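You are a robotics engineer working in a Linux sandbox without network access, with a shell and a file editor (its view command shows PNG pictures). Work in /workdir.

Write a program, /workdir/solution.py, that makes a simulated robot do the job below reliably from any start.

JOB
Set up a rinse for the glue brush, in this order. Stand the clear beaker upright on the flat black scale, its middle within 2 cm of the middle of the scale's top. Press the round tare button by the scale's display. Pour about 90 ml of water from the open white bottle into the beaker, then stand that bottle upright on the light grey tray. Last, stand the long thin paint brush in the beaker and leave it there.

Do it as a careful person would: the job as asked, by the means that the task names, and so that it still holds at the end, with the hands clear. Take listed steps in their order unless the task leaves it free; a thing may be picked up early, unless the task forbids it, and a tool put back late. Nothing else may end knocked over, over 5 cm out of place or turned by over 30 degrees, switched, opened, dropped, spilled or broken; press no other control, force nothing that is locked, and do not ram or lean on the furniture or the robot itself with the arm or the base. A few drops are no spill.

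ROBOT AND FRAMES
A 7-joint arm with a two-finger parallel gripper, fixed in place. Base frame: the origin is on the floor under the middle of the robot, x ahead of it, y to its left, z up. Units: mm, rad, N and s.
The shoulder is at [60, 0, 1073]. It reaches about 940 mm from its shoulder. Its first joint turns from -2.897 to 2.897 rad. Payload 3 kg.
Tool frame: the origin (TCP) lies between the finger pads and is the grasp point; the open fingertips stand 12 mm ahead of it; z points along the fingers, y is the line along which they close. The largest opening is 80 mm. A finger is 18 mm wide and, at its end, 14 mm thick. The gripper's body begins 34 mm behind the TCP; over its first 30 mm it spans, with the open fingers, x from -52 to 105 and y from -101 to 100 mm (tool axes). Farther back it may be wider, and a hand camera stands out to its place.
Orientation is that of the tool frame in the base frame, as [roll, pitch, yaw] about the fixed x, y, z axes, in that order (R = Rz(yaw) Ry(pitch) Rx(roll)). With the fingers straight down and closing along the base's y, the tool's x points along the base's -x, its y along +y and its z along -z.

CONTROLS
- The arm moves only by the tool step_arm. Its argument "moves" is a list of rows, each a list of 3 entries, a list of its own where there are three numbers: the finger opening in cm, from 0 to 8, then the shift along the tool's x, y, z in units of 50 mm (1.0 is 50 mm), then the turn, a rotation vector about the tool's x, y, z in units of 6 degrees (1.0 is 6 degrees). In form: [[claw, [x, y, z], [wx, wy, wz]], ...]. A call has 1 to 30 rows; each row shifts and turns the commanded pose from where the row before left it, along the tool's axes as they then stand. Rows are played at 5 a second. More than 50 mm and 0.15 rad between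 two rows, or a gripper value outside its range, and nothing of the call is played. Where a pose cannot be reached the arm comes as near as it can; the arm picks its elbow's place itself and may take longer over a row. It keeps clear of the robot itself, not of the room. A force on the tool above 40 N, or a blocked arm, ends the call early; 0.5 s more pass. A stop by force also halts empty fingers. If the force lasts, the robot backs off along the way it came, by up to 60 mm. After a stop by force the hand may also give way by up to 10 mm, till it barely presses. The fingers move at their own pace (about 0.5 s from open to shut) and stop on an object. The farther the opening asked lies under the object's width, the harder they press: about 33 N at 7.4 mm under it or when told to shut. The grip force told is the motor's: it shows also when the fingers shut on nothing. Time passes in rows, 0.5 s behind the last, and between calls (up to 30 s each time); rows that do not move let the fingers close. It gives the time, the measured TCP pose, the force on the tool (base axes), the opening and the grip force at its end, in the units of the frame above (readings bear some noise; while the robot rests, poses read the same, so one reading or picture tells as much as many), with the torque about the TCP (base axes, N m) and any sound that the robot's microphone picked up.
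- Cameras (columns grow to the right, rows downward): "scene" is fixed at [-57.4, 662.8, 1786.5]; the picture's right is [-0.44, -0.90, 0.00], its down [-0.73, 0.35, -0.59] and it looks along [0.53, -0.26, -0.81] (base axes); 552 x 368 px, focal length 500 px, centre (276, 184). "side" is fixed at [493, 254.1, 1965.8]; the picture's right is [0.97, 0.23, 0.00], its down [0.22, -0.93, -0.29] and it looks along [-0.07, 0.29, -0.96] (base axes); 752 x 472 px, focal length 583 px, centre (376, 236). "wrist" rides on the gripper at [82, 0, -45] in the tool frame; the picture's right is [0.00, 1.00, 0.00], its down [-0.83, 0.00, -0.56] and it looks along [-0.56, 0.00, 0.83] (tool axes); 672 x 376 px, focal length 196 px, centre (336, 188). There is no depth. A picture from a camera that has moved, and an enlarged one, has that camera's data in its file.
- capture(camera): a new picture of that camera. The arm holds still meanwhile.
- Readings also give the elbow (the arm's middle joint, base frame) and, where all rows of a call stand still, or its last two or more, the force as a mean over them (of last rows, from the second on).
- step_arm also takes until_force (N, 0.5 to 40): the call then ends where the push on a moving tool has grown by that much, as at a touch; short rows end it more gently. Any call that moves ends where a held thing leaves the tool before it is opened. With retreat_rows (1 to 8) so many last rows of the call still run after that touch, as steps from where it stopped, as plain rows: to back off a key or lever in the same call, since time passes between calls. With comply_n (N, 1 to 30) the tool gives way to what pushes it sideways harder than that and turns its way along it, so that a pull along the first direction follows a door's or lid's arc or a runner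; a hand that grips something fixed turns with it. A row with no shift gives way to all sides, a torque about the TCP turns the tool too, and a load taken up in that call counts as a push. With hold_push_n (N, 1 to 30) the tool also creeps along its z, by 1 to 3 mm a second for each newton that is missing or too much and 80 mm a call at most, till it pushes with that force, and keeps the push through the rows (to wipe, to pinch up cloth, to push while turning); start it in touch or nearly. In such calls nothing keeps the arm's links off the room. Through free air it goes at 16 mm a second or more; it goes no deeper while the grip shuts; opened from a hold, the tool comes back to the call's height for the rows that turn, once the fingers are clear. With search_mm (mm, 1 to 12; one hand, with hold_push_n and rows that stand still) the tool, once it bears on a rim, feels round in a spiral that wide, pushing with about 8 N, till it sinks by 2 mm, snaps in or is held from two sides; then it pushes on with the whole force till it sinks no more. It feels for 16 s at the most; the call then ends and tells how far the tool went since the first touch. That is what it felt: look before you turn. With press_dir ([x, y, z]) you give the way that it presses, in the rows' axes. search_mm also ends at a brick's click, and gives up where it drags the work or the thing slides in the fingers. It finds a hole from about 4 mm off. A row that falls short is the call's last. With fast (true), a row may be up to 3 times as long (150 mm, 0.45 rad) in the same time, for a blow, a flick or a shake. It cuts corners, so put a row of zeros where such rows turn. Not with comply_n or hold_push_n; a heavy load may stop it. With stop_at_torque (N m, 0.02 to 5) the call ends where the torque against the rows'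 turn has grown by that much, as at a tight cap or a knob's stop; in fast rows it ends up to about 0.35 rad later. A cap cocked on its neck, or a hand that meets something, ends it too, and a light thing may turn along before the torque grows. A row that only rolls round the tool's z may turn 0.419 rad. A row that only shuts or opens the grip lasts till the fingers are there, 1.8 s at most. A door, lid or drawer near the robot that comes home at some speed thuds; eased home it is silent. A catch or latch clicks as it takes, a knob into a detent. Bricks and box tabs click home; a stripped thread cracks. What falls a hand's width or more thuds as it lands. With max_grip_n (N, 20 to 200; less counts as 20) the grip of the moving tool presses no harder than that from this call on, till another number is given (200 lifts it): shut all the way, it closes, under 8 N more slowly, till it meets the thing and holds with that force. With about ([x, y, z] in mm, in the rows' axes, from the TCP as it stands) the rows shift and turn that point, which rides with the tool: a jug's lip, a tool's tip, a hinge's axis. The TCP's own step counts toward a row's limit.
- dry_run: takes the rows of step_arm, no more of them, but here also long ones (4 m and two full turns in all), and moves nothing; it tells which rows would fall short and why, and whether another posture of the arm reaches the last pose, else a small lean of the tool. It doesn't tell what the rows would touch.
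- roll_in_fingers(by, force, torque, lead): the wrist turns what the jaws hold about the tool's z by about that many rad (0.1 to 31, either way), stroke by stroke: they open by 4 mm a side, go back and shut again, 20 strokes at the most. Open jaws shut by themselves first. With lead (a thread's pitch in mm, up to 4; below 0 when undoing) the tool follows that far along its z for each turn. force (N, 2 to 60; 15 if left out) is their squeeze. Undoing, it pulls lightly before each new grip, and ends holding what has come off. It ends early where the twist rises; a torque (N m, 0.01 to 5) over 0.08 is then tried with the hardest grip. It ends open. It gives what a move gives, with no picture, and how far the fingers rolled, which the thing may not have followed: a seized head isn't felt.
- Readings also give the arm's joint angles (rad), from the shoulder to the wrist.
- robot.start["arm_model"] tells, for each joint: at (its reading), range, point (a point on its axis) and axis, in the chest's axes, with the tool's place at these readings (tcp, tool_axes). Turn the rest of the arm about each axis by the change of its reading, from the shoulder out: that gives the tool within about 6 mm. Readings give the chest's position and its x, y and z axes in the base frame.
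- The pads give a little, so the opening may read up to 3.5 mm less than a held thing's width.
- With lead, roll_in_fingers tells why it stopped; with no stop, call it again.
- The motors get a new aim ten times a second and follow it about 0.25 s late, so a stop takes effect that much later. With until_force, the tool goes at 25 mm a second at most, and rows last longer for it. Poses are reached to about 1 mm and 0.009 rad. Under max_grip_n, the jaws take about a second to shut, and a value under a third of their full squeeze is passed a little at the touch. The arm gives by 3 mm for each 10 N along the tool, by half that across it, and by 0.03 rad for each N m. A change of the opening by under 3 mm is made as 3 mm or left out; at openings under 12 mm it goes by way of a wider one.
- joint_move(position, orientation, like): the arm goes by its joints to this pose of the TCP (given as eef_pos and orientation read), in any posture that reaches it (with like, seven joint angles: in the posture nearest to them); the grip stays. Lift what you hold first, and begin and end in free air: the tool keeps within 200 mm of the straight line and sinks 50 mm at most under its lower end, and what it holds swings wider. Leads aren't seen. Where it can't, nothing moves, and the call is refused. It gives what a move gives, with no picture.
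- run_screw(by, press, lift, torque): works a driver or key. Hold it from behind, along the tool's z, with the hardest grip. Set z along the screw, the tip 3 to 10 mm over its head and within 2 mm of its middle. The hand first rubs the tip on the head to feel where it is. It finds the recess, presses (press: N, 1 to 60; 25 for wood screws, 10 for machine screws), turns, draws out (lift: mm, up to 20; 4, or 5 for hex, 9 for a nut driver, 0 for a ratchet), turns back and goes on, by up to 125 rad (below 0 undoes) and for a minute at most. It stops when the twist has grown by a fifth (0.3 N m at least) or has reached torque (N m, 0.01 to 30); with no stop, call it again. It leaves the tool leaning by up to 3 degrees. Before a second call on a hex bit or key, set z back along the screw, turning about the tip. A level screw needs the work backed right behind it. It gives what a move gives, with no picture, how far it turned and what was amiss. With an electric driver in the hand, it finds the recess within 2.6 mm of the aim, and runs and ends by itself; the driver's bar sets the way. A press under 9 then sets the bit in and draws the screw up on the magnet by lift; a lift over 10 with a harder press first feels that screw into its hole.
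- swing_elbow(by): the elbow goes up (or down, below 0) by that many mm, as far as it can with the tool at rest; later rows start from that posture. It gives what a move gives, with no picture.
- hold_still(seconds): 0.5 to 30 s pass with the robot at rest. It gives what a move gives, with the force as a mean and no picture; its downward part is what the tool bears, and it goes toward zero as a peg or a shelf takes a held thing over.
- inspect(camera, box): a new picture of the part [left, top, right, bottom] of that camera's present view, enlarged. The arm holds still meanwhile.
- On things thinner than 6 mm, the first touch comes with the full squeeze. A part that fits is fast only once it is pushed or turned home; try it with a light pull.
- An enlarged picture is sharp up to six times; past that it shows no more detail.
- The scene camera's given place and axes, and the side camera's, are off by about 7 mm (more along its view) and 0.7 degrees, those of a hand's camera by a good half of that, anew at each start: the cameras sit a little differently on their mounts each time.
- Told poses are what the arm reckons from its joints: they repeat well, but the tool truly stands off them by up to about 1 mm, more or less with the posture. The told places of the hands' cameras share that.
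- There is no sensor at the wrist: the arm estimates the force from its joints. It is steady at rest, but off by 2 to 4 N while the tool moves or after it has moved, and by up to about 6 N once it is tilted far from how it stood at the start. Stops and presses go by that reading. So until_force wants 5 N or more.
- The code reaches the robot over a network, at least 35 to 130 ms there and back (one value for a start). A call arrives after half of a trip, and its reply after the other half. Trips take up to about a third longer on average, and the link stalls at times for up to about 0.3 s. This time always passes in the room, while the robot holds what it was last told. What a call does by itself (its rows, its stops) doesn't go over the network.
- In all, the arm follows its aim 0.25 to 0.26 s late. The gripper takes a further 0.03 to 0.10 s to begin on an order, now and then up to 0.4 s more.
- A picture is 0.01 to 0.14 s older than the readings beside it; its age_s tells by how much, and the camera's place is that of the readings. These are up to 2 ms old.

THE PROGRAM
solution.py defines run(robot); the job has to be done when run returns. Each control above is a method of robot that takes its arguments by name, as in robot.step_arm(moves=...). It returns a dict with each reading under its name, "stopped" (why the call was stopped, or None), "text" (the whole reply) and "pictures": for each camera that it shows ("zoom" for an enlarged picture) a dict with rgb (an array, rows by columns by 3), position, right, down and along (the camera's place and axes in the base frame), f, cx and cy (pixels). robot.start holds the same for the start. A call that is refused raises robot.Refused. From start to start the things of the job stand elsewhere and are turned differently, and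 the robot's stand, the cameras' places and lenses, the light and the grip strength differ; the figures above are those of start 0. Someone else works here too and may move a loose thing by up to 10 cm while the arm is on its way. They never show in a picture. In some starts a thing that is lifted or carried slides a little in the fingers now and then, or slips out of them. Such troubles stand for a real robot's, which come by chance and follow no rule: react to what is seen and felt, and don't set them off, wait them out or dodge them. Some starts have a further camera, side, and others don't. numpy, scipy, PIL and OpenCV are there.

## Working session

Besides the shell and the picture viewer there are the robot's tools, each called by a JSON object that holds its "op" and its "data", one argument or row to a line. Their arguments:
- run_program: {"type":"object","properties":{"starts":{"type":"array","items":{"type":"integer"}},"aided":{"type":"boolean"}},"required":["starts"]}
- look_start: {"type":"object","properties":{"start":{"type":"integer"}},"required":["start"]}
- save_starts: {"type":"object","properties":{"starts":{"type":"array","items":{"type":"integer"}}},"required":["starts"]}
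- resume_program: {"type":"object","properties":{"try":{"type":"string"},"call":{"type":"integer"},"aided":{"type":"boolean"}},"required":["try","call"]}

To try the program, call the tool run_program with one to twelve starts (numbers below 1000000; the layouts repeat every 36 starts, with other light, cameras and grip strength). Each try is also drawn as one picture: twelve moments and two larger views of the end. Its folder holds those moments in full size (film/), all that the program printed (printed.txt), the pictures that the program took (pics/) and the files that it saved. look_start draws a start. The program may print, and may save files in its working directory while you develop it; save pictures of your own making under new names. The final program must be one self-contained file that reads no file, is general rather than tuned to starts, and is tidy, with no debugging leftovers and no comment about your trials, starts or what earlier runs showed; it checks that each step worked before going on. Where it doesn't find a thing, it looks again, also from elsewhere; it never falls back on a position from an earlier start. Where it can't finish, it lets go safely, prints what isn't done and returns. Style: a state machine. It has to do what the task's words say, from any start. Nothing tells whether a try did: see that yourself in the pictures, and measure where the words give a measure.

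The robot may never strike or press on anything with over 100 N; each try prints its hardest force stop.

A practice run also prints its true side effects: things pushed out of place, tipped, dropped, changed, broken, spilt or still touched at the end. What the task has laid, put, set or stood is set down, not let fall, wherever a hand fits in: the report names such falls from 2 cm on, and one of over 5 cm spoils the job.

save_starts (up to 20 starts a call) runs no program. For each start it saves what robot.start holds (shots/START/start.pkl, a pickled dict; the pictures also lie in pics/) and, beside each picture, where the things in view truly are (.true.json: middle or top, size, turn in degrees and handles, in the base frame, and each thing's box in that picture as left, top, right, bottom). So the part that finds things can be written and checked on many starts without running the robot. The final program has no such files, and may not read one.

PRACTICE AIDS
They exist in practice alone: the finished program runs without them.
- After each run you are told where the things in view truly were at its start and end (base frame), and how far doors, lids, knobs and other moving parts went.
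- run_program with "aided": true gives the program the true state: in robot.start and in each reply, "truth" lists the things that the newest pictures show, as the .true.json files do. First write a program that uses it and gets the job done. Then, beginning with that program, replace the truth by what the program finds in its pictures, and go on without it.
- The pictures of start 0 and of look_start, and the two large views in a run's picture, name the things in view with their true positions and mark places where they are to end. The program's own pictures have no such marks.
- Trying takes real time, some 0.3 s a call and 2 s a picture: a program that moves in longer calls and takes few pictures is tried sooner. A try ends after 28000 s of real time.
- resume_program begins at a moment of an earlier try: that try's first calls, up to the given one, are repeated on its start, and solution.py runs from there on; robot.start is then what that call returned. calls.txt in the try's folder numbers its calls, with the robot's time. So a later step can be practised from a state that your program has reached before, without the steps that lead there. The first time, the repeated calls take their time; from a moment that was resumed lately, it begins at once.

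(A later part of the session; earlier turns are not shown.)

{"op": "run_program", "data": {
  "starts": [4],
  "aided": true
}}

```text
start 4: the program ran to its end; ended at 294 s after 135 calls; force stops 0; side effects: none; picture: runs/011_start4/film.png
truly, at the start (base frame, mm): beaker middle [582.0, 453.0, 938.0], turned -14.0 degrees; bench scale middle [702.0, 291.0, 909.0], turned -62.0 degrees; bench scale tare button middle [653.0, 201.0, 919.0], slid to -0.0 (shut 0.0, open 2.0); rinse water bottle middle [433.0, 252.0, 974.0], turned -142.0 degrees; parts tray middle [185.0, 484.0, 905.0], turned 95.0 degrees; small paint brush middle [71.0, 644.0, 905.0], turned 0.0 degrees; lid middle [552.0, 127.0, 908.0], turned -45.0 degrees
truly, at the end (base frame, mm): beaker middle [702.0, 291.0, 956.0], turned -34.0 degrees; bench scale middle [702.0, 291.0, 909.0], turned -62.0 degrees; bench scale tare button middle [653.0, 201.0, 919.0], slid to -0.0 (shut 0.0, open 2.0); rinse water bottle middle [434.0, 255.0, 974.0], turned -143.0 degrees; parts tray middle [185.0, 484.0, 905.0], turned 95.0 degrees; small paint brush middle [71.0, 644.0, 905.0], turned 0.0 degrees; lid middle [552.0, 127.0, 908.0], turned -45.0 degrees
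truly, parts that move: bench scale tare button slides from 0 (shut) to 2 (open) mm: -0 at the start, -0 to 1.5 on the way, -0 at the end; purple start button slides from 0 (shut) to 3 (open) mm: -0 at the start, -0 to -0 on the way, -0 at the end; cure time dial turns from 0 (shut) to 110 (open) degrees: 0 at the start, 0 to 0 on the way, 0 at the end; curing drawer slides from 0 (shut) to 115 (open) mm: 0 at the start, 0 to 0 on the way, 0 at the end; red emergency stop button slides from 0 (shut) to 6 (open) mm: 0 at the start, 0 to 0 on the way, 0 at the end; main switch turns from 0 (shut) to 90 (open) degrees: 90 at the start, 90 to 90 on the way, 90 at the end; conveyor switch turns from 0 (shut) to 70 (open) degrees: 0 at the start, 0 to 0 on the way, 0 at the end; blue reset button slides from 0 (shut) to 3 (open) mm: -0 at the start, -0 to -0 on the way, -0 at the end
take_bottle: the hand met something on its way to the bottle
take_bottle: the hand met something on its way to the bottle
take_bottle: the hand met something on its way to the bottle
take_bottle: the hand met something on its way to the bottle
take_bottle: the hand met something on its way to the bottle
take_bottle: the hand met something on its way to the bottle
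not done: the water, the bottle on the tray, the brush in the beaker
```

```bash
cd /workdir; ls; ls runs | tail -5; cat runs/011_start4/log.txt | cut -c1-220 | head -120
```

```text
dev
pics
runs
shots
solution.py
src
start0
tt.py
010_start25
010_start28
010_start33
010_start9
011_start4
[0 0s] STATE survey cpu 0
[9 10s]   locate bench True [0.41, 0.2, 0.18, 0.17]
[9 10s]   locate scale True [0.6, 0.27, 0.21, 0.18]
[18 31s]   locate bench True [0.49, 0.22, 0.18, 0.17]
[18 31s]   locate scale True [0.66, 0.31, 0.28, 0.24]
[18 31s]   locate bottle True [0.46, 0.11, 0.09, 0.06]
[18 31s]   locate tray True [0.39, 0.25, 0.24, 0.22]
[18 31s]   locate brush True [0.22, 0.11, 0.1, 0.09]
[18 31s]   locate beaker True [0.39, 0.21, 0.13, 0.12]
[18 31s]   errs beaker [-0.3  1. ] scale [0.7 0.5] 0.4 bottle [1.7 1.2] tray [0.2 0.2] -0.1 brush [-0.  -1.8] 1.7 corr [-0.8 -0.7 -8.7]
[18 31s] STATE take_beaker cpu 40
[22 66s]   watch beaker [0.29] [0.29, 0.15, 0.14] beaker [-0.3  1. ]
[24 69s]   watch beaker [0.32] [0.32, 0.13, 0.12] beaker [-0.3  1. ]
[26 73s]   watch beaker [0.25] [0.25, 0.1, 0.09] beaker [-0.3  1. ]
[30 76s]   watch held 0.35 err [ 0.3  0.6 -0.9] tilt 0.0/0
[30 76s] STATE place_beaker cpu 45
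[32 78s]   watch held 0.39 err [ 0.1  1.  -1.3] tilt 0.3/0 scale [0.72] [0.72, 0.34, 0.32] scale [0.7 0.5] 0.4
[34 80s]   watch held 0.51 err [ 0.   0.8 -1.2] tilt 0.3/0 scale [0.68] [0.68, 0.36, 0.31] scale [0.7 0.5] 0.4
[36 85s] STOP step_arm stopped in row 11: the force on the tool changed by as much as was asked; the commanded pose now lies on the r [702.4, 291.6, 970.0] [-1.6, -0.7, 2.4] 57.8
[39 88s]   watch beaker [0.44] [0.43, 0.25, 0.15] beaker [0.7 0.5]
[39 88s] STATE tare cpu 47
[44 95s]   watch scale [0.7] [0.7, 0.33, 0.3] scale [0.7 0.5] 0.4
[46 101s] STOP step_arm stopped in row 12: the force on the tool changed by as much as was asked; the commanded pose now lies on the r [653.6, 201.3, 931.0] [0.0, 0.5, 2.7] 0.0
[46 101s] heard: click
[48 102s]   grams 0.0 scene 
[48 102s] STATE take_bottle cpu 48
[53 111s]   watch bottle [0.44] [0.44, 0.16, 0.14] bottle [1.7 1.2]
[54 118s] TRUTH MOVED bottle [433.0, 252.0, 974.0] -142.0 -> [433.0, 257.0, 975.0] -143.0 tilt 3
[54 118s] STOP step_arm stopped in row 29: the force on the tool changed by as much as was asked; the commanded pose now lies on the r [483.7, 207.6, 1027.7] [-1.9, -4.8, 2.2] 79.8
[54 118s] PRINT take_bottle: the hand met something on its way to the bottle
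[54 118s] STATE recover cpu 51
[56 121s] TRUTH MOVED bottle [433.0, 258.0, 975.0] -143.0 -> [433.0, 254.0, 974.0] -143.0 tilt 0
[65 133s]   locate scale True [0.74, 0.35, 0.26, 0.19]
[65 133s]   locate tray True [0.39, 0.31, 0.25, 0.24]
[65 133s]   locate bottle True [0.4, 0.13, 0.09, 0.07]
[65 133s]   locate brush False [0.13, 0.12, 0.11, 0.1]
[65 133s]   locate beaker True [0.51, 0.2, 0.19, 0.18]
[65 133s]   errs beaker [-0.5  0.7] scale [1.  0.5] 0.1 bottle [1.5 0.2] tray [-1.5  2.7] 1.0 brush [-0.  -1.8] 1.7 corr [-0.8 -0.7 -8.7]
[65 133s] STATE take_bottle cpu 56
[69 145s]   watch bottle [0.34] [0.34, 0.2, 0.14] bottle [1.5 0.2]
[70 152s] TRUTH MOVED bottle [433.0, 254.0, 974.0] -143.0 -> [434.0, 263.0, 976.0] -143.0 tilt 6
[70 152s] STOP step_arm stopped in row 30: the force on the tool changed by as much as was asked; the commanded pose now lies on the r [490.5, 218.0, 1028.2] [-1.5, -4.5, 1.4] 79.8
[70 152s] PRINT take_bottle: the hand met something on its way to the bottle
[70 152s] STATE recover cpu 59
[72 155s] TRUTH MOVED bottle [434.0, 263.0, 976.0] -143.0 -> [434.0, 254.0, 974.0] -143.0 tilt 0
[81 167s]   locate scale True [0.74, 0.34, 0.27, 0.21]
[81 167s]   locate tray True [0.41, 0.3, 0.25, 0.24]
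[81 167s]   locate bottle True [0.4, 0.12, 0.09, 0.07]
[81 167s]   locate brush False [0.12, 0.11, 0.09, 0.07]
[81 167s]   locate beaker True [0.5, 0.21, 0.2, 0.19]
[81 167s]   errs beaker [-0.3  0.5] scale [1.  0.7] 0.4 bottle [1.  0.2] tray [-1.  2.] 0.9 brush [-0.  -1.8] 1.7 corr [-0.8 -0.7 -8.7]
[81 167s] STATE take_bottle cpu 64
[85 178s]   watch bottle [0.31] [0.31, 0.2, 0.14] bottle [1.  0.2]
[86 186s] TRUTH MOVED bottle [434.0, 254.0, 974.0] -143.0 -> [433.0, 259.0, 975.0] -143.0 tilt 4
[86 186s] STOP step_arm stopped in row 30: the force on the tool changed by as much as was asked; the commanded pose now lies on the r [493.0, 217.8, 1027.9] [-0.5, -3.9, 3.3] 79.8
[86 186s] PRINT take_bottle: the hand met something on its way to the bottle
[86 186s] STATE recover cpu 66
[88 188s] TRUTH MOVED bottle [434.0, 259.0, 975.0] -143.0 -> [434.0, 254.0, 974.0] -143.0 tilt 0
[97 200s]   locate scale True [0.74, 0.35, 0.27, 0.2]
[97 200s]   locate tray True [0.41, 0.33, 0.28, 0.26]
[97 200s]   locate bottle True [0.39, 0.1, 0.08, 0.07]
[97 200s]   locate brush False [0.13, 0.12, 0.11, 0.1]
[97 200s]   locate beaker True [0.51, 0.22, 0.2, 0.19]
[97 200s]   errs beaker [-0.8  0.2] scale [1.  0.5] 0.3 bottle [0.7 0.2] tray [-1.5  3. ] 0.6 brush [-0.  -1.8] 1.7 corr [-0.8 -0.7 -8.7]
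[97 200s] STATE take_bottle cpu 71
[101 210s]   watch bottle [0.34] [0.34, 0.18, 0.15] bottle [0.7 0.2]
[102 218s] TRUTH MOVED bottle [434.0, 254.0, 974.0] -143.0 -> [434.0, 262.0, 976.0] -144.0 tilt 6
[102 218s] STOP step_arm stopped in row 30: the force on the tool changed by as much as was asked; the commanded pose now lies on the r [492.2, 218.7, 1028.4] [-0.3, -3.8, 1.6] 79.8
[102 218s] PRINT take_bottle: the hand met something on its way to the bottle
[102 218s] STATE recover cpu 73
[104 221s] TRUTH MOVED bottle [434.0, 262.0, 976.0] -144.0 -> [434.0, 254.0, 974.0] -143.0 tilt 0
[113 233s]   locate scale True [0.74, 0.35, 0.27, 0.19]
[113 233s]   locate tray True [0.39, 0.27, 0.26, 0.25]
[113 233s]   locate bottle True [0.4, 0.2, 0.09, 0.08]
[113 233s]   locate brush False [0.13, 0.12, 0.11, 0.1]
[113 233s]   locate beaker True [0.51, 0.22, 0.2, 0.19]
[113 233s]   errs beaker [-0.8  0.5] scale [1.  0.5] 0.3 bottle [0.7 0.7] tray [-2.  3.] 0.6 brush [-0.  -1.8] 1.7 corr [-0.8 -0.7 -8.7]
[113 233s] STATE take_bottle cpu 80
[117 247s]   watch bottle [0.3] [0.3, 0.18, 0.14] bottle [0.7 0.7]
[118 254s] TRUTH MOVED bottle [434.0, 254.0, 974.0] -143.0 -> [435.0, 260.0, 975.0] -143.0 tilt 4
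[118 254s] STOP step_arm stopped in row 30: the force on the tool changed by as much as was asked; the commanded pose now lies on the r [492.1, 217.4, 1027.2] [-0.4, -4.7, 6.3] 79.8
[118 254s] PRINT take_bottle: the hand met something on its way to the bottle
[118 254s] STATE recover cpu 83
[120 257s] TRUTH MOVED bottle [435.0, 261.0, 975.0] -143.0 -> [434.0, 255.0, 974.0] -143.0 tilt 0
[129 269s]   locate scale True [0.74, 0.35, 0.27, 0.2]
[129 269s]   locate tray True [0.37, 0.28, 0.22, 0.2]
[129 269s]   locate bottle True [0.41, 0.09, 0.07, 0.06]
[129 269s]   locate brush False [0.13, 0.12, 0.11, 0.1]
[129 269s]   locate beaker True [0.51, 0.24, 0.21, 0.19]
[129 269s]   errs beaker [-0.5  0.7] scale [1.  0.7] 0.4 bottle [1.  0.2] tray [-1.5  2.2] 0.4 brush [-0.  -1.8] 1.7 corr [-0.8 -0.7 -8.7]
[129 269s] STATE take_bottle cpu 92
[133 285s]   watch bottle [0.28] [0.28, 0.18, 0.16] bottle [1.  0.2]
[134 292s] TRUTH MOVED bottle [434.0, 255.0, 974.0] -143.0 -> [434.0, 260.0, 975.0] -143.0 tilt 4
[134 292s] STOP step_arm stopped in row 30: the force on the tool changed by as much as was asked; the commanded pose now lies on the r [492.6, 218.8, 1027.9] [0.0, -3.1, 2.0] 79.8
[134 292s] PRINT take_bottle: the hand met something on its way to the bottle
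[134 292s] STATE give_up cpu 95
[134 292s] PRINT not done: the water, the bottle on the tray, the brush in the beaker
[135 294s] TRUTH MOVED bottle [434.0, 260.0, 975.0] -143.0 -> [434.0, 255.0, 974.0] -143.0 tilt 0
[135 294s] END cpu 95 [('bottle', np.float64(0.09069678063699385))]
```

```bash
cd /workdir; wc -l src/*.py dev/probe.py; cat src/a_head.py src/b_things.py src/c_plan.py src/d_hand.py
```

```text
  113 src/a_head.py
   70 src/b_things.py
  196 src/c_plan.py
   70 src/d_hand.py
  139 src/e1_view.py
  170 src/e2_match.py
   45 src/e3_display.py
   42 src/e4_eye.py
  136 src/f_ways.py
  401 src/g_job.py
   73 dev/probe.py
 1455 total
"""Set up a rinse for the glue brush.

A state machine stands the beaker on the scale, tares it, pours 90 ml from the
bottle by the scale's display, stands the bottle on the tray and leans the brush
in the beaker.  Things are found by matching their outlines in the hand camera's
pictures; every motion is first played through on a model of the arm and bench.

Units are mm, rad, N and g.  Poses are 4 x 4 matrices in the base frame, often in
batches.  A thing's frame lies in the middle of its foot, with z up.
"""
from collections import Counter, defaultdict
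from dataclasses import dataclass, replace
from functools import cached_property
from itertools import combinations

import cv2
import numpy as np
from scipy import fft
from scipy.optimize import least_squares
from scipy.spatial.distance import cdist
from scipy.spatial.transform import Rotation

deg = np.radians
X, Y, Z = np.eye(3)

BENCH_Z = 900.0
WANTED_GRAMS = 90.0
OPEN, SHUT = 80.0, 0.0
FAR = 500.0


class Trouble(Exception):
    """A step didn't work out."""


# ------------------------------------------------------------------ geometry

def shift(offset):
    """Poses that only shift."""
    offset = np.asarray(offset, float)
    pose = np.zeros(offset.shape[:-1] + (4, 4)) + np.eye(4)
    pose[..., :3, 3] = offset
    return pose


def spin(vector):
    """Poses that only turn, by these rotation vectors."""
    vector = np.asarray(vector, float)
    pose = shift(np.zeros(vector.shape))
    matrices = Rotation.from_rotvec(vector.reshape(-1, 3)).as_matrix()
    pose[..., :3, :3] = matrices.reshape(vector.shape + (3,))
    return pose


def turn(axis, angle):
    return spin(np.multiply.outer(angle, axis))


def slide(axis, length):
    return shift(np.multiply.outer(length, axis))


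def raised(poses, mm):
    return slide(Z, mm) @ poses


def backed(poses, mm):
    return poses @ slide(Z, -np.asarray(mm))


def place_of(pose):
    return pose[..., :3, 3]


def yaw_of(pose):
    return np.arctan2(pose[..., 1, 0], pose[..., 0, 0])


def apply(pose, points):
    """Points (M x 3) of the pose's own frame, in the frame that it is given in."""
    return np.asarray(points, float) @ np.swapaxes(pose[..., :3, :3], -1, -2) + pose[..., None, :3, 3]


def rotation_between(start, end):
    """The rotation vector, in start's axes, that leads to end."""
    relative = np.swapaxes(start[..., :3, :3], -1, -2) @ end[..., :3, :3]
    return Rotation.from_matrix(relative.reshape(-1, 3, 3)).as_rotvec().reshape(relative.shape[:-1])


def between(start, end, mm, rad):
    """Poses on the straight way from start to end, in steps no longer than given."""
    way, vector = place_of(end) - place_of(start), rotation_between(start, end)
    count = int(np.ceil(max(1.0, length(way).max() / mm, length(vector).max() / rad)))
    return [shift(way * k / count) @ start @ spin(vector * k / count) for k in range(1, count + 1)]


def length(vectors):
    return np.linalg.norm(vectors, axis=-1)


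def unit(vectors):
    return vectors / np.maximum(length(vectors), 1e-9)[..., None]


def grid(*ranges):
    """All combinations of the values, as one flat array for each range."""
    return [axis.ravel() for axis in np.meshgrid(*ranges, indexing="ij")]


def hand_axes(heading, tilt):
    """The tool with its camera on the side of heading, and its fingers tilted that way from straight down."""
    return turn(Z, heading) @ turn(Y, -np.asarray(tilt)) @ turn(X, np.pi)


# ------------------------------------------------------- what the things are like

BEAKER_HEIGHT, BEAKER_RADIUS = 75.0, 27.5
BOTTLE_HEIGHT, NECK_RADIUS = 148.0, 12.0
BRUSH_HALF, BRUSH_AXIS = 112.5, 5.0
SCALE_TOP, TRAY_FLOOR = 18.0, 7.0
COLUMN_RADIUS = 130.0
TARE_BUTTON = np.array([55.0, -86.0, 21.0])
DISPLAY_MIDDLE, DISPLAY_HALF = np.array([0.0, -86.0, 18.3]), np.array([30.0, 12.0])

# The opening that takes a thing, and its width between the fingers.
OPENINGS = {"beaker": 76.0, "bottle": OPEN, "brush": 40.0}
WIDTHS = {"beaker": 58.0, "bottle": 58.0, "brush": 6.0}

# Upright prisms to keep clear of: x, y, half length, half width, rounding, top.
# The bench's frame lies under the stop button of its control panel.
SOLIDS = {
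    "beaker": [(0, 0, 0, 0, 30, 75)],
    "bottle": [(0, 0, 0, 0, 30, 115), (0, 0, 0, 0, 17, 148)],
    "scale": [(0, 0, 67, 92, 18, 19)],
    "tray": [(0, 0, 64, 39, 4, 11)],
    "brush": [(0, 0, 108, 0, 5, 10)],
    "bench": [(-107, 55, 154, 85, 0, 46), (-109, 60, 120, 0, 18, 63), (-155, 5, 76, 0, 12, 54),
              (0, 0, 0, 0, 19, 71), (212, 206, 96, 86, 0, 111), (212, 172, 45, 0, 18, 128),
              (212, 118, 80, 6, 0, 58), (211, 100, 31, 12, 8, 49),
              (-40, 265, 140, 55, 0, 115), (546, -218, 0, 0, 17, 17),
              (150, 600, 600, 260, 0, 260), (-700, 350, 410, 330, 0, 330)],
}

# Balls that stand for a thing while it is held: x, y, z, radius.
FOOT_RING = [(np.cos(a), np.sin(a)) for a in deg(np.arange(0, 360, 45))]
BALLS = {
    "beaker": np.array([(22 * c, 22 * s, z, 7) for c, s in FOOT_RING for z in (7, 68)] + [(0, 0, 37, 29)]),
    "bottle": np.array([(23 * c, 23 * s, 7, 7) for c, s in FOOT_RING]
                       + [(0, 0, z, 30) for z in (30, 50, 70, 85, 97)]
                       + [(0, 0, 114, 20), (0, 0, 130, 15.5), (0, 0, 141, 13.5)]),
    "brush": np.array([(x, 0, BRUSH_AXIS, 5) for x in np.linspace(-108, 108, 13)]),
}

HAND_BALLS = np.array(
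    [(0, y, z, 21) for y in np.linspace(-80, 80, 7) for z in (-55, -92)]
    + [(x, y, -40, 6) for x in (-14, 14) for y in np.linspace(-94, 94, 9)]
    + [(-40, y, z, 14) for y in (-6, 6) for z in (-55, -70)]
    + [(90, 0, -68, 25), (55, 0, -86, 10), (0, 0, -138, 47), (-50, -50, -130, 27), (0, 85, -115, 20)])


def finger_balls(opening):
    return np.array([(x, side * (opening / 2 + y), z, radius) for side in (-1, 1)
                     for x, y, z, radius in ((-3, 7, 5, 7.5), (3, 7, 5, 7.5), (0, 9, -8, 9), (0, 17, -24, 11))])


def moved_balls(pose, balls):
    centres = apply(pose, balls[:, :3])
    return np.concatenate([centres, np.broadcast_to(balls[:, 3:], centres.shape[:-1] + (1,))], -1)


def gap_to_solids(balls, poses):
    """The least distance from each set of balls (N x M x 4) to the solids of the named things."""
    balls = balls.astype(np.float32)
    gap = np.full(len(balls), FAR)
    for name, pose in poses.items():
        local = apply(np.linalg.inv(pose), balls[..., :3]).astype(np.float32)
        for x, y, half_x, half_y, rounding, top in SOLIDS[name]:
            aside = np.hypot(np.maximum(abs(local[..., 0] - x) - half_x, 0),
                             np.maximum(abs(local[..., 1] - y) - half_y, 0)) - rounding
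            distance = np.hypot(np.maximum(aside, 0), np.maximum(local[..., 2] - top, 0))
            gap = np.minimum(gap, (distance - balls[..., 3]).min(1))
    return gap


# ---------------------------------------------------------------- planning

class Arm:
    """The arm's kinematics, for batches of postures."""

    def __init__(self, start):
        model = start["arm_model"]
        chest = shift(start["chest position"])
        chest[:3, :3] = np.transpose(start["chest axes"])
        self.at = np.array(model["at"])
        self.low, self.high = np.transpose(model["range"])
        self.points = apply(chest, model["point"])
        self.axes = unit(np.array(model["axis"]) @ chest[:3, :3].T)
        self.crosses = [np.cross(np.eye(3), axis) for axis in self.axes]
        self.tool = shift(model["tcp"])
        self.tool[:3, :3] = Rotation.from_matrix(np.transpose(model["tool_axes"])).as_matrix()
        self.tool = chest @ self.tool
        self.shoulder = self.points[0]

    def forward(self, joints):
        """The tool's poses, and a point and the axis of each joint."""
        frame = shift(np.zeros((len(joints), 3)))
        points, axes = [], []
        for point, axis, cross, angle in zip(self.points, self.axes, self.crosses, (joints - self.at).T):
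            points.append(frame[:, :3, :3] @ point + place_of(frame))
            axes.append(frame[:, :3, :3] @ axis)
            angle = angle[:, None, None]
            frame[:, :3, :3] = frame[:, :3, :3] @ (np.eye(3) + np.sin(angle) * cross
                                                   + (1 - np.cos(angle)) * (cross @ cross))
            frame[:, :3, 3] = points[-1] - frame[:, :3, :3] @ point
        return frame @ self.tool, np.stack(points, 1), np.stack(axes, 1)

    def approach(self, joints, goals, rounds):
        """Steps to the goals by the least joint motion, as the arm itself does; also tells the miss."""
        for _ in range(rounds):
            tool, points, axes = self.forward(joints)
            miss = np.concatenate([(place_of(goals) - place_of(tool)) / 300,
                                   (tool[:, :3, :3] @ rotation_between(tool, goals)[..., None])[..., 0]], 1)
            effect = np.concatenate([np.cross(axes, place_of(tool)[:, None] - points) / 300, axes], 2)
            normal = np.swapaxes(effect, 1, 2) @ effect + 4e-4 * np.eye(6)
            step = (effect @ np.linalg.solve(normal, miss[..., None]))[..., 0]
            step /= np.maximum(abs(step).max(1, keepdims=True) / 0.5, 1)
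            joints = np.clip(joints + step, self.low, self.high)
        return joints, length(miss)

    def postures(self, goals, near):
        """Elbow-up postures that reach the goals, with the number of the goal that each reaches."""
        swing, forearm, wrist = grid((-0.7, 0.0, 0.7), (-1.6, 0.0, 1.6), (-2.6, 0.6))
        seeds = np.stack([swing, 0.3 + 0 * swing, -swing, 1.8 + 0 * swing, forearm, 1 + 0 * swing, wrist], 1)
        which = np.repeat(np.arange(len(goals)), len(seeds) + 1)
        joints = np.tile(np.vstack([seeds, near]), (len(goals), 1))
        offset = place_of(goals)[which] - self.shoulder
        fresh = np.arange(len(joints)) % (len(seeds) + 1) < len(seeds)
        joints[fresh, 0] += np.arctan2(offset[fresh, 1], offset[fresh, 0])
        joints, miss = self.approach(joints, goals[which], 22)
        elbow = self.forward(joints)[1][:, 3]
        good = (miss < 2e-3) & (elbow[:, 2] > self.shoulder[2] + 60) & (self.room(joints) > 0.1)
        _, first = np.unique(np.c_[which, np.round(joints[:, 4:] / 0.5)][good], axis=0, return_index=True)
        return joints[good][first], which[good][first]

    def room(self, joints):
        """How far the tightest joint is from the end of its range."""
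        return np.minimum(joints - self.low, self.high - joints).min(-1)

    def balls(self, joints):
        """The tool's poses, and balls that stand for the forearm, the wrist and the hand."""
        tool, points, axes = self.forward(joints)
        elbow, wrist, across, out = points[:, 3], points[:, 5], axes[:, 5], tool[:, :3, 2]
        head = place_of(tool) - 207 * out
        centres = [elbow, wrist - 240 * axes[:, 4], wrist - 140 * axes[:, 4] + 70 * across,
                   wrist + 60 * across, wrist, (wrist + head) / 2, head + 10 * out, head - 38 * out]
        radii = np.broadcast_to([[70], [65], [45], [62], [58], [50], [50], [50]], (len(joints), 8, 1))
        links = np.concatenate([np.stack(centres, 1), radii], 2)
        return tool, np.concatenate([links, moved_balls(tool, HAND_BALLS)], 1)


@dataclass
class Leg:
    """What the hand does on one leg of a route."""
    opening: float
    target: str = ""        # the thing that is handled: no obstacle at all
    carried: bool = False
    touches: tuple = ()     # what the fingers and the carried thing may touch

    def touching(self, *names):
        return replace(self, touches=names)


class Planner:
    """Knows the arm and the places of all things, and tells how near the one comes to the others."""

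    def __init__(self, arm, places):
        self.arm, self.places = arm, places

    def gap(self, tools, body, leg, grips=None):
        """The least clearance of the body's balls, the fingers and what they carry."""
        tip = moved_balls(tools, finger_balls(leg.opening))
        if leg.carried:
            tip = np.concatenate([tip, moved_balls(tools @ grips, BALLS[leg.target])], 1)
        others = {name: pose for name, pose in self.places.items() if name != leg.target}
        gaps = [gap_to_solids(body, others), (body[..., 2] - body[..., 3]).min(1) - BENCH_Z,
                gap_to_solids(tip, {name: pose for name, pose in others.items() if name not in leg.touches})]
        if "top" not in leg.touches:
            gaps.append((tip[..., 2] - tip[..., 3]).min(1) - BENCH_Z)
        outer = np.concatenate([body[:, -len(HAND_BALLS):], tip], 1)
        gaps.append((length(outer[..., :2] - self.arm.shoulder[:2]) - outer[..., 3]).min(1) - COLUMN_RADIUS)
        return np.min(gaps, 0)

    def from_here(self, joints, pose, grip=np.eye(4)):
        """The one route that is where the arm is."""
        return Routes(self, joints[None], joints[None], pose[None, None], grip[None], np.full(1, FAR), np.zeros(1))

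    def from_anywhere(self, goals, joints):
        """Routes that begin at the goals in any posture, with the number of each one's goal."""
        postures, which = self.arm.postures(goals, joints)
        if not len(which):
            raise Trouble("the place is out of reach")
        way = postures - joints
        gap = np.min([self.gap(*self.arm.balls(joints + share * way), Leg(OPEN))
                      for share in np.linspace(0.2, 1, 5)], 0)
        effort = 0.3 * abs(way).max(1) + 0.08 * abs(way).sum(1)
        return Routes(self, postures, postures, goals[which, None], goals[which], gap - 15, effort), which


@dataclass
class Routes:
    """A batch of motions through their waypoints, played on the model, with what each one costs."""
    planner: Planner
    first: np.ndarray       # the joints at the first waypoint
    joints: np.ndarray      # and at the last
    poses: np.ndarray
    grips: np.ndarray       # the carried thing's pose in the tool's frame
    gap: np.ndarray         # the least clearance on the way
    effort: np.ndarray

    def __len__(self):
        return len(self.joints)

    def __getitem__(self, which):
        return Routes(self.planner, self.first[which], self.joints[which], self.poses[which],
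                      self.grips[which], self.gap[which], self.effort[which])

    @property
    def last(self):
        return self.poses[:, -1]

    @property
    def cost(self):
        tightness = 40 / np.maximum(self.gap, 1) + 0.02 * np.maximum(40 - self.gap, 0)
        return np.where(self.gap > 1, self.effort + tightness, np.inf)

    def best(self, count=1):
        order = np.argsort(self.cost)[:count]
        order = order[np.isfinite(self.cost[order])]
        if not len(order):
            raise Trouble("no clear way was found")
        return self[order]

    def fork(self, *ranges):
        """A copy of each route for each combination of the values, and the values of each copy."""
        which, *values = grid(np.arange(len(self)), *ranges)
        return self[which], *values

    def charged(self, effort):
        return replace(self, effort=self.effort + effort)

    def to(self, goals, leg):
        """The routes, led on straight to the goals."""
        arm = self.planner.arm
        joints, gap, effort = self.joints.copy(), self.gap.copy(), self.effort.copy()
        steps = between(self.last, goals, 30, 0.2)
        for poses in steps:
            live = np.isfinite(effort) & (gap > 1)
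            if not live.any():
                break
            reached, miss = arm.approach(joints[live], poses[live], 3)
            stride, room = abs(reached - joints[live]).max(1), arm.room(reached)
            strain = 8 * np.maximum(0.35 - room, 0) ** 2 + 2 * np.maximum(0.8 - reached[:, 3], 0)
            fails = (miss > 0.01) | (stride > 0.45) | (room < 0.05)
            effort[live] += np.where(fails, np.inf, 0.25 * stride + strain / len(steps))
            gap[live] = np.minimum(gap[live], self.planner.gap(*arm.balls(reached), leg, self.grips[live]))
            joints[live] = reached
        poses = np.concatenate([self.poses, steps[-1][:, None]], 1)
        return replace(self, joints=joints, poses=poses, gap=gap, effort=effort)

    def carry(self, places, leg):
        """The routes, led on so that the carried thing goes through these poses."""
        routes = self
        for place in places:
            routes = routes.to(place @ np.linalg.inv(self.grips), leg)
        return routes

    def level(self, heights, leg):
        """The routes, led straight up or down till the carried thing's frame is at these heights."""
        return self.to(raised(self.last, heights - place_of(self.last @ self.grips)[:, 2]), leg)

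# ------------------------------------------------------------------- moving

class Hand:
    """Moves the tool, and keeps the pose that it was last told to take."""

    def __init__(self, robot):
        self.robot = robot
        self.reading = robot.start
        self.aim = self.pose
        self.opening = OPEN

    @property
    def pose(self):
        pose = shift(self.reading["eef_pos"])
        pose[:3, :3] = Rotation.from_euler("xyz", self.reading["orientation"]).as_matrix()
        return pose

    @property
    def joints(self):
        return np.array(self.reading["joint angles"])

    @property
    def width(self):
        return self.reading["gripper_width"]

    def play(self, rows, aim, **options):
        """Plays the rows that lead to aim; tells whether the tool got there."""
        self.reading = self.robot.step_arm(moves=rows, **options)
        arrived = (not self.reading["stopped"] and length(place_of(self.pose) - place_of(aim)) < 6
                   and length(rotation_between(self.pose, aim)) < 0.05)
        self.aim = aim if arrived else self.pose
        return arrived

    def run(self, goals, mm, rad, **options):
        """Goes straight from goal to goal; tells whether it got to the last one."""
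        poses = [self.aim]
        for goal in goals:
            poses += between(poses[-1], goal, mm, rad)
        rows = [[self.opening / 10, (place_of(np.linalg.inv(a) @ b) / 50).tolist(),
                 (rotation_between(a, b) / deg(6)).tolist()] for a, b in zip(poses, poses[1:])]
        return all(self.play(rows[i:i + 30], poses[min(i + 30, len(rows))], **options)
                   for i in range(0, len(rows), 30))

    def move(self, *goals, mm=35.0, rad=0.13):
        if not self.run(goals, mm, rad):
            raise Trouble(f"the arm stopped short ({self.reading['stopped']})")

    def feel(self, goal, force, mm=1.5):
        """Creeps towards the goal till it meets something; tells whether it did."""
        return not self.run([goal], mm, 0.05, until_force=force)

    def grip(self, opening):
        self.opening = opening
        self.play([[opening / 10, [0, 0, 0], [0, 0, 0]]] * 2, self.aim)

    def swing_to(self, pose, joints, opening):
        """Goes by the joints to the pose, in that posture and with that opening."""
        orientation = Rotation.from_matrix(pose[:3, :3]).as_euler("xyz")
        try:
            self.reading = self.robot.joint_move(position=place_of(pose).tolist(),
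                                                 orientation=orientation.tolist(), like=joints.tolist())
        except self.robot.Refused as refusal:
            raise Trouble(f"the arm can't swing there ({refusal})")
        self.aim = self.pose
        self.grip(opening)

    def wait(self, seconds):
        self.reading = self.robot.hold_still(seconds=seconds)
```

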